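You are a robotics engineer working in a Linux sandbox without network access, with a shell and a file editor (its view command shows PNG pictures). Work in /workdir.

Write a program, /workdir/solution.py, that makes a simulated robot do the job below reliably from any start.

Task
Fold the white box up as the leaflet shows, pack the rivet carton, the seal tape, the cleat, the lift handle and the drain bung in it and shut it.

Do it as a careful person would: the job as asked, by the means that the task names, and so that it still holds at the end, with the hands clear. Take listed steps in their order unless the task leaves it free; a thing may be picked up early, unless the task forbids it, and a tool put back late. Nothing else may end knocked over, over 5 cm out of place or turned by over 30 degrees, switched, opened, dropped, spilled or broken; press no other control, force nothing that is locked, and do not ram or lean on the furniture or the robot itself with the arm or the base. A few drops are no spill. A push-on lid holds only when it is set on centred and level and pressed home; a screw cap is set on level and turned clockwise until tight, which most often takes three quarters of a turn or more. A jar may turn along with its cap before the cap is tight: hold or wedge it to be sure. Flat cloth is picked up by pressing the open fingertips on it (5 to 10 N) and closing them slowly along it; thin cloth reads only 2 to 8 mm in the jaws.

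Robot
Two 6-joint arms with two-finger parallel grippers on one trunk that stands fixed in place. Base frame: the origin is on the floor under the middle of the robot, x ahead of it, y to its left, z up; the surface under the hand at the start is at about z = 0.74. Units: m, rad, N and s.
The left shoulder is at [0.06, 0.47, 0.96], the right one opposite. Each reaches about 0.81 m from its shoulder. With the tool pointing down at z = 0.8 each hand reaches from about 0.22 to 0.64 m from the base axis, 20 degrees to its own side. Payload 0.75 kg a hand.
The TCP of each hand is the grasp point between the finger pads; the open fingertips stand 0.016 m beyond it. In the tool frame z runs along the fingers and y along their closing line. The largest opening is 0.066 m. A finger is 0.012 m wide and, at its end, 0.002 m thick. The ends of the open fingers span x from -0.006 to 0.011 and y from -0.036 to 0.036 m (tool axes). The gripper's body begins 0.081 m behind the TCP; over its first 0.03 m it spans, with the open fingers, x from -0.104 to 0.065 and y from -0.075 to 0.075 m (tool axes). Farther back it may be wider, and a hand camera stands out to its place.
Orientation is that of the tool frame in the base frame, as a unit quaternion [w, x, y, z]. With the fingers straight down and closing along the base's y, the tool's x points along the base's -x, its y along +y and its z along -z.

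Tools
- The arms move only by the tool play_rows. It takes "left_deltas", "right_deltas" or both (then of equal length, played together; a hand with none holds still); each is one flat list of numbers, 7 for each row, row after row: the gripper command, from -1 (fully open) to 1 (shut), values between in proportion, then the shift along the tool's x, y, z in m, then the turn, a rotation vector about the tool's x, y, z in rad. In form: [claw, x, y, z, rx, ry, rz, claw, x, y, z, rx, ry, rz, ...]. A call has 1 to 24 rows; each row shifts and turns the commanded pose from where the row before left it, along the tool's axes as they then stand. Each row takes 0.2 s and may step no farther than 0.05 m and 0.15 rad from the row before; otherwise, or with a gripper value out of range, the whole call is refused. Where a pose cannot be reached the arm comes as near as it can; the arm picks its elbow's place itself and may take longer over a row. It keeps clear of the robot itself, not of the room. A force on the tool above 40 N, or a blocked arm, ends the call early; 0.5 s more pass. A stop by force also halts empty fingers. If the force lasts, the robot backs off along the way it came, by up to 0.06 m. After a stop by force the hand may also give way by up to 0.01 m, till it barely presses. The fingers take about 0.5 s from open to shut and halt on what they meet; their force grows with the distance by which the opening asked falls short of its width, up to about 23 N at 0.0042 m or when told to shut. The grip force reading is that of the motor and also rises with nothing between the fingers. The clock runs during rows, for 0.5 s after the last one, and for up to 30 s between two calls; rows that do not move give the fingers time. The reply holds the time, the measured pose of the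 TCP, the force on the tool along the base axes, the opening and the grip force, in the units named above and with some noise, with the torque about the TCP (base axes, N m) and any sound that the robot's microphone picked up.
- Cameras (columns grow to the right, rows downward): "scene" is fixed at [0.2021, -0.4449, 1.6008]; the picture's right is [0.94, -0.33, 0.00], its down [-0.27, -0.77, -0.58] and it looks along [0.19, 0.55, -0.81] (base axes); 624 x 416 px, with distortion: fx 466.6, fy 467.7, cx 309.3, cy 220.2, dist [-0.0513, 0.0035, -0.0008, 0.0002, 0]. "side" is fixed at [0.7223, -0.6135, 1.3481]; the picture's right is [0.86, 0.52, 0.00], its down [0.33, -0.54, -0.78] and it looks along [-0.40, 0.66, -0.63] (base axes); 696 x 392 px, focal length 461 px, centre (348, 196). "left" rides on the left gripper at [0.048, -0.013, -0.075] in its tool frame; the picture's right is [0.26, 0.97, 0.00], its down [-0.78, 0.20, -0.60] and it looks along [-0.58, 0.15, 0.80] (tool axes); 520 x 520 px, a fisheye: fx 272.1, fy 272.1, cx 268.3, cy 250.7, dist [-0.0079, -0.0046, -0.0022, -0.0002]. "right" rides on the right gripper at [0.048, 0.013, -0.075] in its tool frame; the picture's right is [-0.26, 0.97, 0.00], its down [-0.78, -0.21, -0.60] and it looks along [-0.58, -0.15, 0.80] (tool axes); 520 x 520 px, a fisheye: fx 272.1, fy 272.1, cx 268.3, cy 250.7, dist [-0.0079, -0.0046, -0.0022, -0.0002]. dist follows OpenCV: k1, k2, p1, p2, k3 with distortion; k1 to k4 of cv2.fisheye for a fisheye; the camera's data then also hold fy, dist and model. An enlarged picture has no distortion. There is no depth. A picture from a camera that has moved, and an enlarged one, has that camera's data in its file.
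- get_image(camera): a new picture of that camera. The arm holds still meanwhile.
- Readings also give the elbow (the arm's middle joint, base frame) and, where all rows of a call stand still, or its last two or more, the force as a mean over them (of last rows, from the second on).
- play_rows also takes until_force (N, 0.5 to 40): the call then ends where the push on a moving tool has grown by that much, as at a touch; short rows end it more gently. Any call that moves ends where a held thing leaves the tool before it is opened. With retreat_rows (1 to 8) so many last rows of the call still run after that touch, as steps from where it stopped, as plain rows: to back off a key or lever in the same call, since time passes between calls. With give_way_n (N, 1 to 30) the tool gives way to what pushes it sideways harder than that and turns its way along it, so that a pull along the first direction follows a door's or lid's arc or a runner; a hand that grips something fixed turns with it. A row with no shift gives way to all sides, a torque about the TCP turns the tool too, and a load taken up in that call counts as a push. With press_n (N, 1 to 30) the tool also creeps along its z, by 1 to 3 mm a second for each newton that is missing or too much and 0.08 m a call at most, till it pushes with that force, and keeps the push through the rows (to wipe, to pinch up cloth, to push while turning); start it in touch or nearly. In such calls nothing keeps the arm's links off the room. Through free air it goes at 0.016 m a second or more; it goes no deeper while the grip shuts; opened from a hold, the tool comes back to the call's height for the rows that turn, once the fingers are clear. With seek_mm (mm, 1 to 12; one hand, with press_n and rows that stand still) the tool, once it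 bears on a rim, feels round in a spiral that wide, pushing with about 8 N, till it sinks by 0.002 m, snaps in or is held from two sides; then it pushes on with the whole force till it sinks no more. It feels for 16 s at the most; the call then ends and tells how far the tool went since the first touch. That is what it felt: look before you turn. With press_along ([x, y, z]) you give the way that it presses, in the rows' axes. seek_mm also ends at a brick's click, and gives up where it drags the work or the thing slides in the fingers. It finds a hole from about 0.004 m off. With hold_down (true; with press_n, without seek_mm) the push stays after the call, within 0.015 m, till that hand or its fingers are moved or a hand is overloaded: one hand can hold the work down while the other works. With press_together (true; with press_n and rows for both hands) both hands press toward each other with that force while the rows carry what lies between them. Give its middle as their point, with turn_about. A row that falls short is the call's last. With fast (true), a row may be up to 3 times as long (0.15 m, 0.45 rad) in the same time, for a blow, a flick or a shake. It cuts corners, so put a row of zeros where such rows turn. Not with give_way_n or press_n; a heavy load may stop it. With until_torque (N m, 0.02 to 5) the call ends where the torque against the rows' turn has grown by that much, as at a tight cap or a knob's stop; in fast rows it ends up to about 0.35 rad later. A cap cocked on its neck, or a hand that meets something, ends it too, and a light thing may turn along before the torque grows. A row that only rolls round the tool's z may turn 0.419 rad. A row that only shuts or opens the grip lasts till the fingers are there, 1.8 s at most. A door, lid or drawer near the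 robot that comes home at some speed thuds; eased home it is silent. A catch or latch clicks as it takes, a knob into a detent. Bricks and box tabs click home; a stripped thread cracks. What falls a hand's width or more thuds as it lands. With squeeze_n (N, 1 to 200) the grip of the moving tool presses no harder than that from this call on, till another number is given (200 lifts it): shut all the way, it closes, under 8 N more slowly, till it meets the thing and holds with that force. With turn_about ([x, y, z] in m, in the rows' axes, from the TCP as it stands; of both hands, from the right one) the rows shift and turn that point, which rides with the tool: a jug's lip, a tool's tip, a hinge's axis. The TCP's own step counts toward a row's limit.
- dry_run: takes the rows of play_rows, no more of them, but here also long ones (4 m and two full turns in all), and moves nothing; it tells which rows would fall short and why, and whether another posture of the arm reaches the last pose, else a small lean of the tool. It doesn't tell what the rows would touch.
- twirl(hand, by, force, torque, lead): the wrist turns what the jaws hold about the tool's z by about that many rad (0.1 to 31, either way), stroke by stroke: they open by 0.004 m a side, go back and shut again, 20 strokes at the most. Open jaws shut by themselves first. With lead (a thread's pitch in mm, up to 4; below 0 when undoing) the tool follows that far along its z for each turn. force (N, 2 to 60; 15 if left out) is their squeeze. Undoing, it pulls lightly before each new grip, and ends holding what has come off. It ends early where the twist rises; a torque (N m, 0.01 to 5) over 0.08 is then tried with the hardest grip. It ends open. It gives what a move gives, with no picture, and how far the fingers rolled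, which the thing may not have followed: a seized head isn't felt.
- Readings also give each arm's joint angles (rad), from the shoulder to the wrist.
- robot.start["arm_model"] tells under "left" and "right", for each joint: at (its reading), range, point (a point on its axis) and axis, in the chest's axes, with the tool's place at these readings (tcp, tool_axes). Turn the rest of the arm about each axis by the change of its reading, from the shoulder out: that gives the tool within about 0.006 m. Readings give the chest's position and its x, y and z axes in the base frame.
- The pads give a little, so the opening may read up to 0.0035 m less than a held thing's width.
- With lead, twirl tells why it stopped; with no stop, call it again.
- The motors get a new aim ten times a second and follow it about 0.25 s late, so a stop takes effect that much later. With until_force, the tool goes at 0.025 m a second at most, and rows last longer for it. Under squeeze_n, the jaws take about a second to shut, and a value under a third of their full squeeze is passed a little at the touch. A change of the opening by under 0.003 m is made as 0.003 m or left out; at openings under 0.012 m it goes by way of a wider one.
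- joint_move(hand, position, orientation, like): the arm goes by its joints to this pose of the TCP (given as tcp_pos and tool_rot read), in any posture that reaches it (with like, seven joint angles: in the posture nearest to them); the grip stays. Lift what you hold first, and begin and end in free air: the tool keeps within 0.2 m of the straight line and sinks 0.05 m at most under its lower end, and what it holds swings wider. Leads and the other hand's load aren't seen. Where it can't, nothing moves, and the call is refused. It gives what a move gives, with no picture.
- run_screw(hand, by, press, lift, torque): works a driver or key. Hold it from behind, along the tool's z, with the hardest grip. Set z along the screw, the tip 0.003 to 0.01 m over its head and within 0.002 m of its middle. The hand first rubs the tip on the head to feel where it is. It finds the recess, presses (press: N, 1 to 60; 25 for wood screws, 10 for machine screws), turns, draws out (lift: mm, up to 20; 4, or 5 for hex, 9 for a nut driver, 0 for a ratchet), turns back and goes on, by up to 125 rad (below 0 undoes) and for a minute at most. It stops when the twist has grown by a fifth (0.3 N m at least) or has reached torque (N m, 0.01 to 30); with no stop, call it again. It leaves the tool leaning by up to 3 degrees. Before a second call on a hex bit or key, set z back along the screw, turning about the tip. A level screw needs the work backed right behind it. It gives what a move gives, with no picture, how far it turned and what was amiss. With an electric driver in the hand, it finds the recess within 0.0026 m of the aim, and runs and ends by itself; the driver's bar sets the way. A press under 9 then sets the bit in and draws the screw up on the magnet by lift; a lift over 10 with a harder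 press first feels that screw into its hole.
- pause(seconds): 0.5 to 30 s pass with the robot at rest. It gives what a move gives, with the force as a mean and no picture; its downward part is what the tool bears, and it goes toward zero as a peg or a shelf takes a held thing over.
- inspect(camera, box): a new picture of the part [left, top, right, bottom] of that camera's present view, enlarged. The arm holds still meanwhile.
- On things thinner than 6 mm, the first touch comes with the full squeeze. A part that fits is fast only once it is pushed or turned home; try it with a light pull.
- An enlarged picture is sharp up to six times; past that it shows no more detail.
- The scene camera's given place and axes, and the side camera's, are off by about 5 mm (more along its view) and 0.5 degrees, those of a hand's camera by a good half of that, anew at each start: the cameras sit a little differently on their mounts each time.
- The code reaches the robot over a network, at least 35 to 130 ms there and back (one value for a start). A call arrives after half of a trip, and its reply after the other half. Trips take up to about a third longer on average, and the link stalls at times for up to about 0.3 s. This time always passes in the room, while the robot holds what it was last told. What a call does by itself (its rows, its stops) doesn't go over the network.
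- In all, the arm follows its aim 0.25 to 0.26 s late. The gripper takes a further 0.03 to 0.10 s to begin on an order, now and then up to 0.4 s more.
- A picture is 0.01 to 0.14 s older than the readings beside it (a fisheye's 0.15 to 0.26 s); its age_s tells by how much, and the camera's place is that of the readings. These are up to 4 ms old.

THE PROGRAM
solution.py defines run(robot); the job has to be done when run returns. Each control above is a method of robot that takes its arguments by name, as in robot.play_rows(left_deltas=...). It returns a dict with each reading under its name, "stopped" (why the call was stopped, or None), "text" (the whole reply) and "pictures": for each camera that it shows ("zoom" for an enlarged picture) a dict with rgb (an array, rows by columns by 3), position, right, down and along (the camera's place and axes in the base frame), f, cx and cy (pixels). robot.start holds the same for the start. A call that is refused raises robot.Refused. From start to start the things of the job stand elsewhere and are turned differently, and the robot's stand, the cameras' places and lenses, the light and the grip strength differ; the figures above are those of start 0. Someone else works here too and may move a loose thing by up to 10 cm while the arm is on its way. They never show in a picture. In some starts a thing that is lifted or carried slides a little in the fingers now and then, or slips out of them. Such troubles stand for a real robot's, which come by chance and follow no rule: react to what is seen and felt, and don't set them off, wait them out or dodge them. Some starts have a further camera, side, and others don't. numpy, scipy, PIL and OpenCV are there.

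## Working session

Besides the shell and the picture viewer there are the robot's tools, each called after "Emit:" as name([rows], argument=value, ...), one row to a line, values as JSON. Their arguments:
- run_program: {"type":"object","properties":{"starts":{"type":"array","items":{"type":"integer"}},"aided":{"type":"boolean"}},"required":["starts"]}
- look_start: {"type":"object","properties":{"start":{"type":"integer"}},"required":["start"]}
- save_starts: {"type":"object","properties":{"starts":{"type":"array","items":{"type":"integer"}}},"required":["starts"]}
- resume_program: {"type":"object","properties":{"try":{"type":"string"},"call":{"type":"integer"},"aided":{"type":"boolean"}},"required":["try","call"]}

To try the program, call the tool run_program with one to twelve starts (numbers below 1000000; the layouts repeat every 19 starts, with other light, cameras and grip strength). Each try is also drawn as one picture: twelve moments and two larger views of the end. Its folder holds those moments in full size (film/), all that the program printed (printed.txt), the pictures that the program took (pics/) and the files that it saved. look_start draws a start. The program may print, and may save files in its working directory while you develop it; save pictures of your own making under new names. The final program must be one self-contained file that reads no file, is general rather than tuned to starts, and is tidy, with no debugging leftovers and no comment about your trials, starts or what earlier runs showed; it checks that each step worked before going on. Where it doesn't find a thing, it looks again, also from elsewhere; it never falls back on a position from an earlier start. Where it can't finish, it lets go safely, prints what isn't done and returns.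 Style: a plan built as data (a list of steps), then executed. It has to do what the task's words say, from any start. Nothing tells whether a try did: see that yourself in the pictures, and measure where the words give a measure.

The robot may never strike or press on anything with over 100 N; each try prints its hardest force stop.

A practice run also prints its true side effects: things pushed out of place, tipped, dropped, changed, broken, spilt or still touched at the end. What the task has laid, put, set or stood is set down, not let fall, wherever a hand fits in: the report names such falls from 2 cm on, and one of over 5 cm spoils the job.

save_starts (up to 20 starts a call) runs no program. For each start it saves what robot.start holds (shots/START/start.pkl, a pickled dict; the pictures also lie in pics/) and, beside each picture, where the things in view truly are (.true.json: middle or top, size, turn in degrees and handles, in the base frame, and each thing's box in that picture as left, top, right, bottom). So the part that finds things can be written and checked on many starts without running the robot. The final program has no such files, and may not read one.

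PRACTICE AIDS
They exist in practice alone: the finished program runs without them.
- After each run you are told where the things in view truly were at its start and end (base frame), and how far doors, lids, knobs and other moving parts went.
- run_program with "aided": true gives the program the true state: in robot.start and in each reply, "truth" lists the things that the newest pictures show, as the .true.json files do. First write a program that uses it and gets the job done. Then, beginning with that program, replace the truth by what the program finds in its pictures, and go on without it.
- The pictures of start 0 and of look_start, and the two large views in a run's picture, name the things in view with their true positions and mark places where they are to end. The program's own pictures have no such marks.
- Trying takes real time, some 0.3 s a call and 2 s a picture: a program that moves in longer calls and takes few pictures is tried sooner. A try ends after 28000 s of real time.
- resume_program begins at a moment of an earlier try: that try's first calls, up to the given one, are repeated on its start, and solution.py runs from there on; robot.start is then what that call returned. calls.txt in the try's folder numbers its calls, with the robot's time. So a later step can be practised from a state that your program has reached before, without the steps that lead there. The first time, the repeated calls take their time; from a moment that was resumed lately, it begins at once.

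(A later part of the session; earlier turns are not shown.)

View /workdir/pics/a.png

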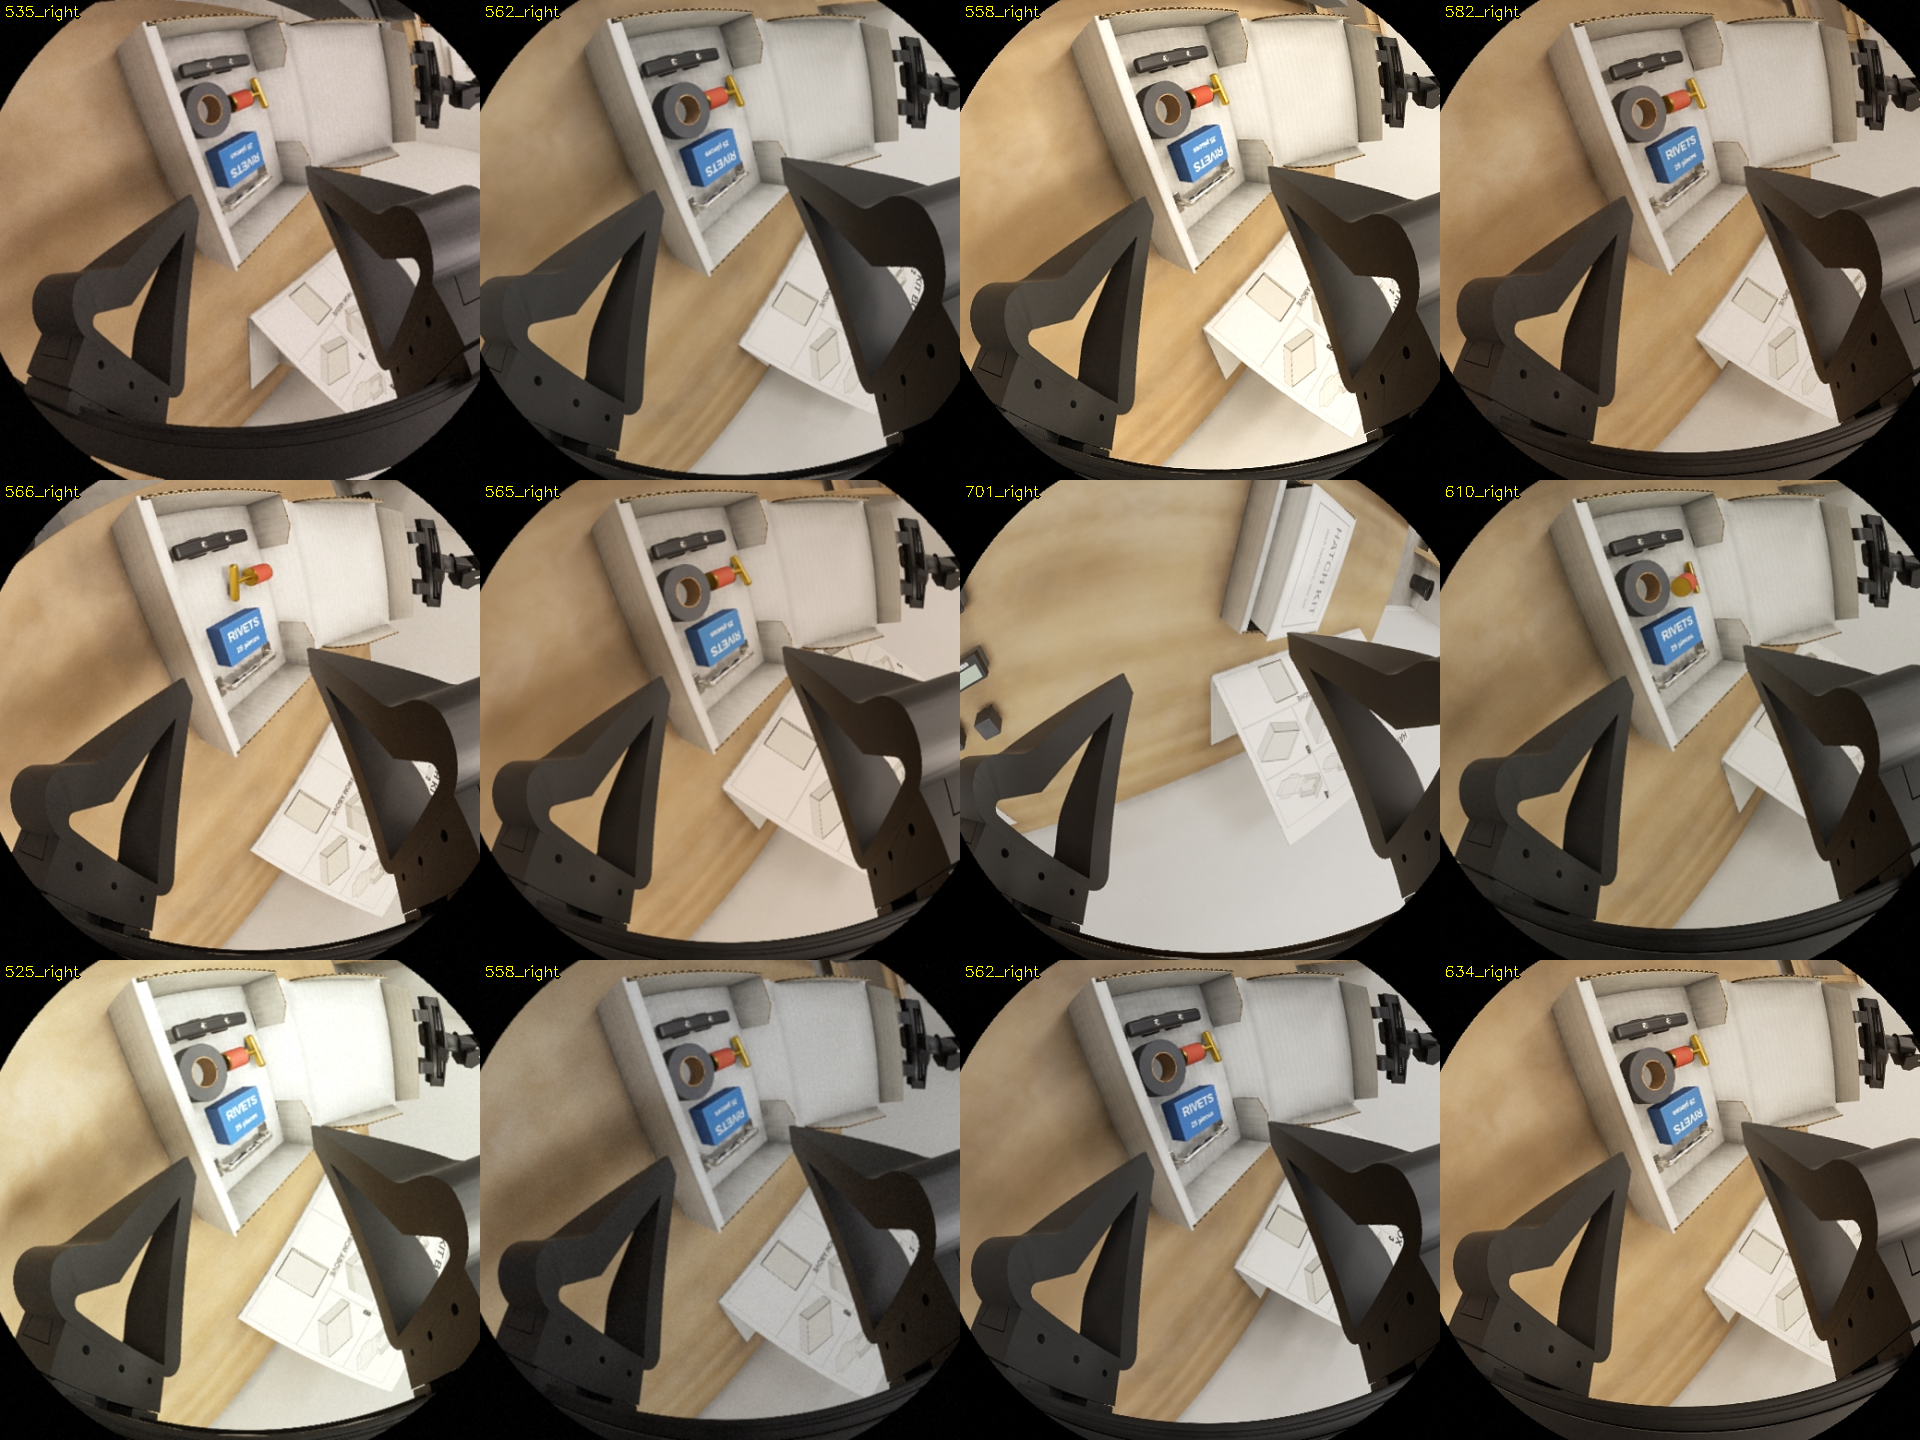

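```bash
cd /workdir; cat > /tmp/trayset.py <<'E'
exec(open('/tmp/ur.py').read())
import sys
from multiprocessing import Pool
start=pickle.load(open('/workdir/shots/0/start.pkl','rb')); rig=Rig(types.SimpleNamespace(start=start)); M=rig.cal.mount['right']
def one(d):
    fs=sorted(glob.glob(d+'/pics/*.png'),key=lambda f:int(os.path.basename(f).split('_')[0])); nm=[os.path.basename(f).split('_')[1][:-4] for f in fs]
    try: txt=open(d+'/printed.txt').read()
    except: return
    if 'Done: shut the lid\n' not in txt: return
    k=max(i for i,n in enumerate(nm) if n=='right'); f=fs[k]
    pic=json.load(open(f[:-3]+'json')); pic['rgb']=cv2.imread(f)[:,:,::-1].copy()
    b=tray(0.36,0.12,0,back=39,flap=62,far_wing=94,near_wing=94)
    g=from_front(b,-100,40).but(UP*0.08); t=pose(g.p,g.r)@inv(TIP)@M
    v=View(pic,'right',ik('right',t@inv(M))); v.t,v.mount=t,M
    m,s=locate(b,[v],0.025,{'back':(15,70)})
    return d,f,b.t,b.angles,t,int(m.sum()),int(s.sum())
if __name__=='__main__':
    ds=[d for d in sorted(glob.glob('/workdir/runs/1[3-6]*_start*'))]
    with Pool(4) as p: R=[r for r in p.map(one,ds) if r]
    pickle.dump(R,open('/tmp/trayset.pkl','wb')); print(len(R),np.percentile([r[5]/r[6] for r in R],[0,5,50,100]))
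E
nproc; time OMP_NUM_THREADS=1 python3 /tmp/trayset.py
```

```text
2
86 [0.15 0.25 0.43 0.59]
real	0m10.477s
user	0m17.054s
sys	0m0.726s
```

```bash
cd /workdir; cat > /tmp/trayev.py <<'E'
exec(open('/tmp/ur.py').read())
R=pickle.load(open('/tmp/trayset.pkl','rb'))
def get(r):
    d,f,bt,ba,t,m,s=r
    pic=json.load(open(f[:-3]+'json')); pic['rgb']=cv2.imread(f)[:,:,::-1].copy()
    v=View(pic,'right',np.zeros(6)); v.t=t; b=tray(0,0,0); b.t,b.angles=bt,ba; return b,v
def rect(b,v,z=0.014):
    g=table_grid((0,0),0.1,0.001,z)[30:-30]; return sample(v.rgb,v.project(g@b.t[:3,:3].T+b.t[:3,3]))
if __name__=='__main__':
  ims=[]
  for r in R[-48:]:
    b,v=get(r); im=rect(b,v)[:,:,::-1].copy()
    for e in THINGS:
        (u,w),(L,W,_)=e[4],e[1]; cv2.rectangle(im,(100+u-W//2,70+w-L//2),(100+u+W//2,70+w+L//2),(0,200,0),1)
    cv2.putText(im,r[0][-3:],(150,135),0,0.5,(0,0,255)); ims.append(im)
  sheet(ims,175,8)
E
python3 /tmp/trayev.py
```

```text
(no output)
```

View /workdir/pics/a.png

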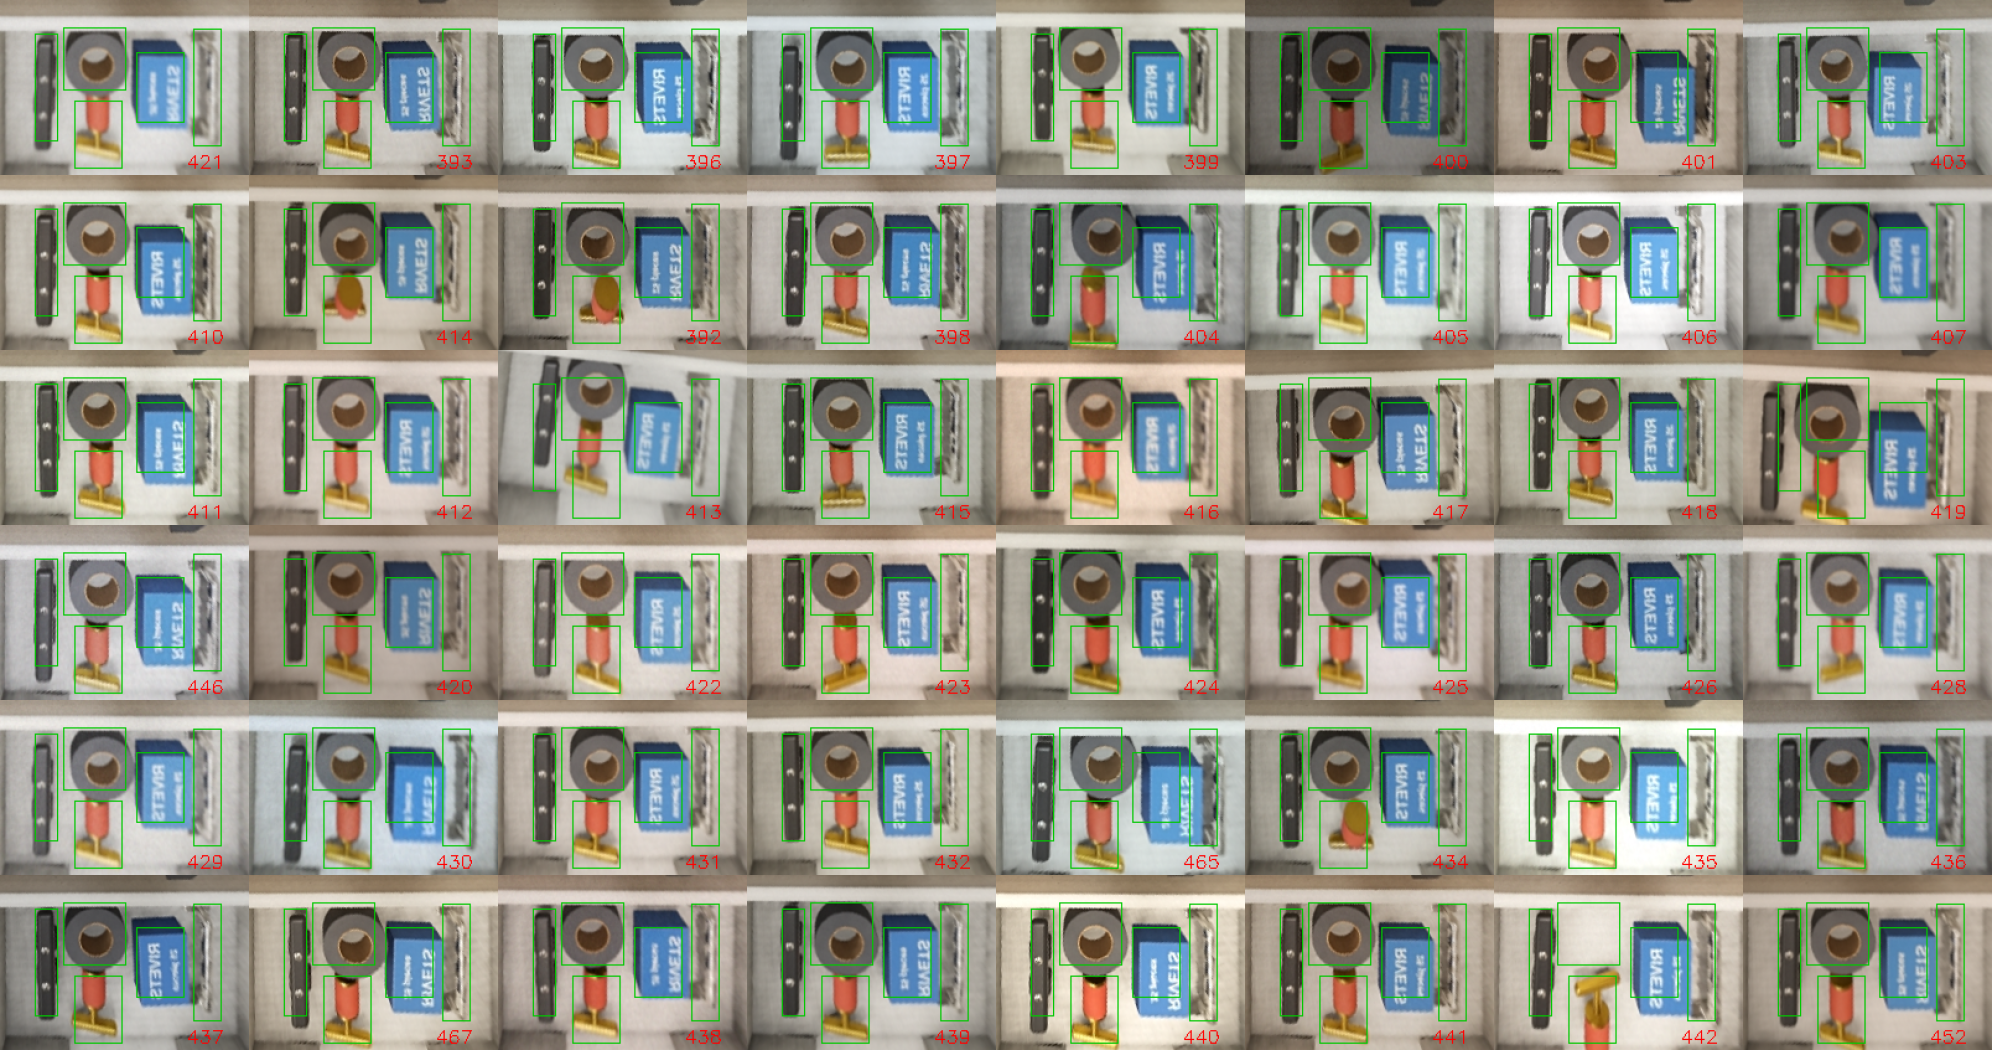

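```bash
cd /workdir; cat > /tmp/trayev2.py <<'E'
exec(open('/tmp/trayev.py').read().split("if __name__")[0])
def cover(thing, box, view, k=0.8, slot=None):
    across, along = np.meshgrid(np.linspace(-0.01, 0.01, 21), np.linspace(-0.45, 0.45, 40) * thing.size[0])
    slot=thing.slot if slot is None else slot
    strip = np.dstack([across + slot[0], along + slot[1], np.full_like(along, thing.size[2])])
    there, around = (sample(view.rgb, view.project(p @ box.t[:3, :3].T + box.t[:3, 3])).min(-1) for p in (strip, table_grid(slot*0, 0.06, 0.002, 0)))
    return (there.min(1) < k * np.percentile(around, 75)).mean()
T=[Thing(*e) for e in THINGS]; D=[get(r) for r in R]
for k in (0.7,0.75,0.8):
    A=np.array([[cover(t,b,v,k) for t in T] for b,v in D])
    class S: size=np.array([0.016,0,0.02])
    N=np.array([[cover(S,b,v,k,np.array(s)) for s in ((0.03,0.042),(0.05,0.04))] for b,v in D])
    print(k,np.sort(A,0)[:4].T.round(2).tolist(),np.percentile(N,[50,80,95],axis=0).T.round(2).tolist())
print([R[i][0][-3:] for i in A.argmin(0)])
E
python3 /tmp/trayev2.py
```

```text
0.7 [[0.9, 0.9, 0.92, 0.92], [0.02, 0.88, 0.95, 0.95], [0.82, 0.9, 0.9, 0.92], [0.28, 0.32, 0.38, 0.42], [0.48, 0.5, 0.52, 0.52]] [[0.0, 0.08, 0.24], [0.0, 0.22, 0.4]]
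0.75 [[0.92, 0.92, 0.92, 0.92], [0.02, 0.88, 0.95, 0.95], [0.82, 0.9, 0.9, 0.92], [0.38, 0.42, 0.52, 0.62], [0.48, 0.5, 0.52, 0.52]] [[0.0, 0.1, 0.28], [0.02, 0.22, 0.42]]
0.8 [[0.92, 0.92, 0.92, 0.95], [0.02, 0.88, 0.95, 0.95], [0.85, 0.92, 0.95, 0.95], [0.57, 0.57, 0.75, 0.75], [0.5, 0.52, 0.52, 0.52]] [[0.0, 0.12, 0.3], [0.05, 0.25, 0.44]]
['369', '442', '413', '358', '356']
```

```bash
cd /workdir; cat dev/ed.py dev/final.py; python3 - <<'E'
exec(open('dev/ed.py').read())
ed('things', '''        return max(found, key=first)

''', '''        return max(found, key=first)

    def lies_in(self, box, view):
        """Whether something darker than the tray's floor shows along its place in the box."""
        across, along = np.meshgrid(np.linspace(-0.01, 0.01, 21), np.linspace(-0.45, 0.45, 40) * self.size[0])
        strip = np.dstack([across + self.slot[0], along + self.slot[1], np.full_like(along, self.size[2])])
        there, floor = (sample(view.rgb, view.project(p @ box.t[:3, :3].T + box.t[:3, 3])).min(-1)
                        for p in (strip, table_grid((0, 0), 0.06, 0.002, 0)))
        return (there.min(1) < 0.8 * np.percentile(floor, 75)).mean() > 0.35

''')
ed('job', '''        self.things = {entry[0]: Thing(*entry) for entry in THINGS}
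''', '''        self.things, self.packed = {entry[0]: Thing(*entry) for entry in THINGS}, []
''', '''            del self.things[thing.name]
''', '''            self.packed.append(self.things.pop(thing.name))
''', '''            self.record(thing, thing.t)

    # ------------------------------------------------------------ shutting
''', '''            self.record(thing, thing.t)

    def check_tray(self):
        """Look that each thing lies at its place; one that is found on the table instead is packed at the next attempt."""
        for name in list(self.things):
            self.pack(name)
        view = next(view for view in self.face_lid() if view.name == "right")
        for thing in [thing for thing in self.packed if not thing.lies_in(self.box, view)]:
            thing.fell()
            if self.seek_thing(thing):
                self.things[thing.name] = thing
            else:
                print(f"Perhaps not packed: the {thing.name} is seen neither at its place in the tray nor on the table.")
            self.packed.remove(thing)
        require(not self.things, f"the {' and the '.join(self.things)} got out of the tray")

    # ------------------------------------------------------------ shutting
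    def face_lid(self):
        """Make room for shutting the lid and bring the hands to before and behind it; gives the pictures from there."""
        def paths(box):
            return [{"left": lid_raise(box)[::3], "right": from_front(box, -100, 40)},
                    {"left": [lid_push(box, a, 90) for a in (60, 84)],
                     "right": [flap_push(box, 60, 66, 10), from_front(box, -62, 62)]}]

        self.rig.ground.mark(self.loose_things())
        if self.box["lid"] < 20:  # a lid that is bent already leaves no room for taking the tray by a side
            self.make_room(paths)
        self.go("right", from_front(self.box, -100, 40).but(gap=0.05), 0.08)
        self.go("left", lid_raise(self.box)[0])
        return self.watch(*HANDS, loose={"back": (15, 70)})

''', '''        def paths(box):
            return [{"left": lid_raise(box)[::3], "right": from_front(box, -100, 40)},
                    {"left": [lid_push(box, a, 90) for a in (60, 84)],
                     "right": [flap_push(box, 60, 66, 10), from_front(box, -62, 62)]}]

        rig.ground.mark(self.loose_things())
        if self.box["lid"] < 20:  # a lid that is bent already leaves no room for taking the tray by a side
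            self.make_room(paths)
        self.go("right", from_front(self.box, -100, 40).but(gap=0.05), 0.08)
        self.go("left", lid_raise(self.box)[0])
        self.watch(*HANDS, loose={"back": (15, 70)})
        box = self.box
''', '''        if np.linalg.norm(lid_raise(self.box)[0].p - rig.goal["left"].p) > 0.03:
            self.face_lid()
        box = self.box
''', '''    ("shut the lid", Job.shut_box''', '''    ("check the tray's contents", Job.check_tray, (), LID),
    ("shut the lid", Job.shut_box''')
E
python3 dev/final.py; cp solution.py /tmp/solution_173.py; diff /tmp/solution_168.py solution.py; grep -n "def lid_raise" -A8 dev/moves.py
```

```text
def ed(name,*pairs):
    p=f'/workdir/dev/{name}.py'; s=open(p).read()
    for a,b in zip(pairs[::2],pairs[1::2]):
        if a not in s: print('MISSING in',name,':',a[:70])
        s=s.replace(a,b)
    open(p,'w').write(s)
def put(name,text):
    """replace (or append) the functions / methods given in text, by name"""
    import re
    p=f'/workdir/dev/{name}.py'; s=open(p).read()
    text=text.strip('\n'); ind=re.match(r' *',text).group()
    last=None
    for blk in re.split(rf'\n+(?={ind}(?:def|class) )',text):
        head=re.match(rf'{ind}(def|class) \w+',blk).group()
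        m=re.search(rf'^{head}\b.*?(?=\n+ {{0,{len(ind)}}}[^ \n]|\n*\Z)',s,re.S|re.M)
        if m: s=s[:m.start()]+blk+s[m.end():]; last=m.start()+len(blk)
        elif last: blk=('\n\n' if ind else '\n\n\n')+blk; s=s[:last]+blk+s[last:]; last+=len(blk)
        else: s=s.rstrip('\n')+('\n\n' if ind else '\n\n\n')+blk+'\n'
    open(p,'w').write(s)
def cut(name,*fns):
    import re
    p=f'/workdir/dev/{name}.py'; s=open(p).read()
    for fn in fns:
        ind=re.search(rf'^( *)(def|class) {fn}\b',s,re.M).group(1)
        s=re.sub(rf'^{ind}(def|class) {fn}\b.*?(\n+(?= {{0,{len(ind)}}}[^ \n])|\Z)','',s,count=1,flags=re.S|re.M)
    open(p,'w').write(s)
import re,subprocess
src=''.join(open(f'dev/{n}.py').read() for n in open('dev/parts.txt').read().split())
src=re.sub(r'^ *(show|peek|compare|note_thing|note_place|print)\(.*\n','',src,flags=re.M)+open('dev/tail.py').read()
compile(src,'s','exec'); open('solution.py','w').write(src)
import ast,builtins
tree=ast.parse(src); names={n.id for n in ast.walk(tree) if isinstance(n,ast.Name) and isinstance(n.ctx,ast.Load)}
attrs={n.attr for n in ast.walk(tree) if isinstance(n,ast.Attribute)}
defs={n.name for n in ast.walk(tree) if isinstance(n,(ast.FunctionDef,ast.ClassDef))}
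stored={n.id for n in ast.walk(tree) if isinstance(n,ast.Name) and isinstance(n.ctx,ast.Store)}
args={n.arg for n in ast.walk(tree) if isinstance(n,ast.arg)}
imps={(a.asname or a.name) for n in ast.walk(tree) if isinstance(n,(ast.Import,ast.ImportFrom)) for a in n.names}
print('undefined',names-defs-stored-args-imps-set(dir(builtins))-{'error'})
print('unused',sorted(d for d in (defs|imps|stored|args)-names-attrs if not d.startswith('_') and d!='run'))
print(len(src.split('\n')),'lines; longest',max(map(len,src.split('\n'))))
250:def lid_raise(box):
251-    """From behind the open lid till the back wall stands and the lid begins to fold."""
252-    if box["lid"] < 20:
253-        return ([lid_lift(box, box["back"], 15)] + [lid_lift(box, a) for a in np.linspace(box["back"], 90, 6)]
254-                + [lid_push(box, *a) for a in ((6, 100), (10, 60), (20, 58))])
255-    upright = lid_push(box, box["lid"], 60)
256-    return [upright.but(p=swung(box, "back", upright, a).p) for a in np.linspace(box["back"] - 115, 0, 7)]
257-
258-Traceback (most recent call last):
  File "/workdir/dev/final.py", line 4, in <module>
    compile(src,'s','exec'); open('solution.py','w').write(src)
    ~~~~~~~^^^^^^^^^^^^^^^^
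  File "s", line 2199
    self.packed.remove(thing)
    ^^^^
IndentationError: expected an indented block after 'else' statement on line 2198
```

```bash
cd /workdir; for n in $(cat dev/parts.txt); do grep -n "print(" dev/$n.py | cut -c1-90; done; python3 - <<'E'
exec(open('dev/ed.py').read())
ed('final', r"(show|peek|compare|note_thing|note_place|print)\(.*\n", r"(show|peek|compare|note_thing|note_place|print)\((?!f.Perhaps).*\n")
ed('job', 'Job.check_tray, (), LID)', 'Job.check_tray, (), [])')
E
python3 dev/final.py; cp solution.py /tmp/solution_173.py; diff /tmp/solution_168.py solution.py | head -90
cat >> solution.py <<'E'


_pack, _lies_in, _sight, FAKED = Job.pack, Thing.lies_in, Job.sight, set()
def fake_pack(job, name):
    if name == "drain bung":
        job.packed.append(job.things.pop(name))
    else:
        _pack(job, name)
PLAN[:] = [(w, fake_pack if s is _pack else s, a, c) for w, s, a, c in PLAN]
def fake_lies_in(thing, box, view):
    real = _lies_in(thing, box, view)
    print("   lies_in", thing.name, real)
    return real and thing.name not in ("seal tape", "cleat", "lift handle")
Thing.lies_in = fake_lies_in
_find = Thing.find
def loud_find(thing, *a):
    score, t = _find(thing, *a)
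    if FAKED: print("   find", thing.name, round(score, 2), t[:2, 3].round(3))
    return score, t
Thing.find = loud_find
_face = Job.face_lid
def face(job):
    FAKED.add(1)
    return _face(job)
Job.face_lid = face
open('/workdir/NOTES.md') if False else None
E
```

```text
233:        print("   fingers", *[round(rig.cal.fingers[h][2, 3] * 1000, 1) for h in HANDS
401:                print("    rocked", squeeze, rig.reply["right_gripper_force"])
582:        print("   plan", hand, grip, in_tray(self.box, place))
656:                print(f"Perhaps not packed: the {thing.name} is seen neither at its pl
undefined set()
unused []
2329 lines; longest 133
926a927,934
>     def lies_in(self, box, view):
>         """Whether something darker than the tray's floor shows along its place in the box."""
>         across, along = np.meshgrid(np.linspace(-0.01, 0.01, 21), np.linspace(-0.45, 0.45, 40) * self.size[0])
>         strip = np.dstack([across + self.slot[0], along + self.slot[1], np.full_like(along, self.size[2])])
>         there, floor = (sample(view.rgb, view.project(p @ box.t[:3, :3].T + box.t[:3, 3])).min(-1)
>                         for p in (strip, table_grid((0, 0), 0.06, 0.002, 0)))
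>         return (there.min(1) < 0.8 * np.percentile(floor, 75)).mean() > 0.35
> 
1574c1582
<         self.things = {entry[0]: Thing(*entry) for entry in THINGS}
---
>         self.things, self.packed = {entry[0]: Thing(*entry) for entry in THINGS}, []
2133c2141
<             del self.things[thing.name]
---
>             self.packed.append(self.things.pop(thing.name))
2180a2189,2202
>     def check_tray(self):
>         """Look that each thing lies at its place; one that is found on the table instead is packed at the next attempt."""
>         for name in list(self.things):
>             self.pack(name)
>         view = next(view for view in self.face_lid() if view.name == "right")
>         for thing in [thing for thing in self.packed if not thing.lies_in(self.box, view)]:
>             thing.fell()
>             if self.seek_thing(thing):
>                 self.things[thing.name] = thing
>             else:
>                 print(f"Perhaps not packed: the {thing.name} is seen neither at its place in the tray nor on the table.")
>             self.packed.remove(thing)
>         require(not self.things, f"the {' and the '.join(self.things)} got out of the tray")
> 
2181a2204,2217
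>     def face_lid(self):
>         """Make room for shutting the lid and bring the hands to before and behind it; gives the pictures from there."""
>         def paths(box):
>             return [{"left": lid_raise(box)[::3], "right": from_front(box, -100, 40)},
>                     {"left": [lid_push(box, a, 90) for a in (60, 84)],
>                      "right": [flap_push(box, 60, 66, 10), from_front(box, -62, 62)]}]
> 
>         self.rig.ground.mark(self.loose_things())
>         if self.box["lid"] < 20:  # a lid that is bent already leaves no room for taking the tray by a side
>             self.make_room(paths)
>         self.go("right", from_front(self.box, -100, 40).but(gap=0.05), 0.08)
>         self.go("left", lid_raise(self.box)[0])
>         return self.watch(*HANDS, loose={"back": (15, 70)})
> 
2198,2208c2234,2235
<         def paths(box):
<             return [{"left": lid_raise(box)[::3], "right": from_front(box, -100, 40)},
<                     {"left": [lid_push(box, a, 90) for a in (60, 84)],
<                      "right": [flap_push(box, 60, 66, 10), from_front(box, -62, 62)]}]
< 
<         rig.ground.mark(self.loose_things())
<         if self.box["lid"] < 20:  # a lid that is bent already leaves no room for taking the tray by a side
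<             self.make_room(paths)
<         self.go("right", from_front(self.box, -100, 40).but(gap=0.05), 0.08)
<         self.go("left", lid_raise(self.box)[0])
<         self.watch(*HANDS, loose={"back": (15, 70)})
---
>         if np.linalg.norm(lid_raise(self.box)[0].p - rig.goal["left"].p) > 0.03:
>             self.face_lid()
2266a2294
>     ("check the tray's contents", Job.check_tray, (), []),
```

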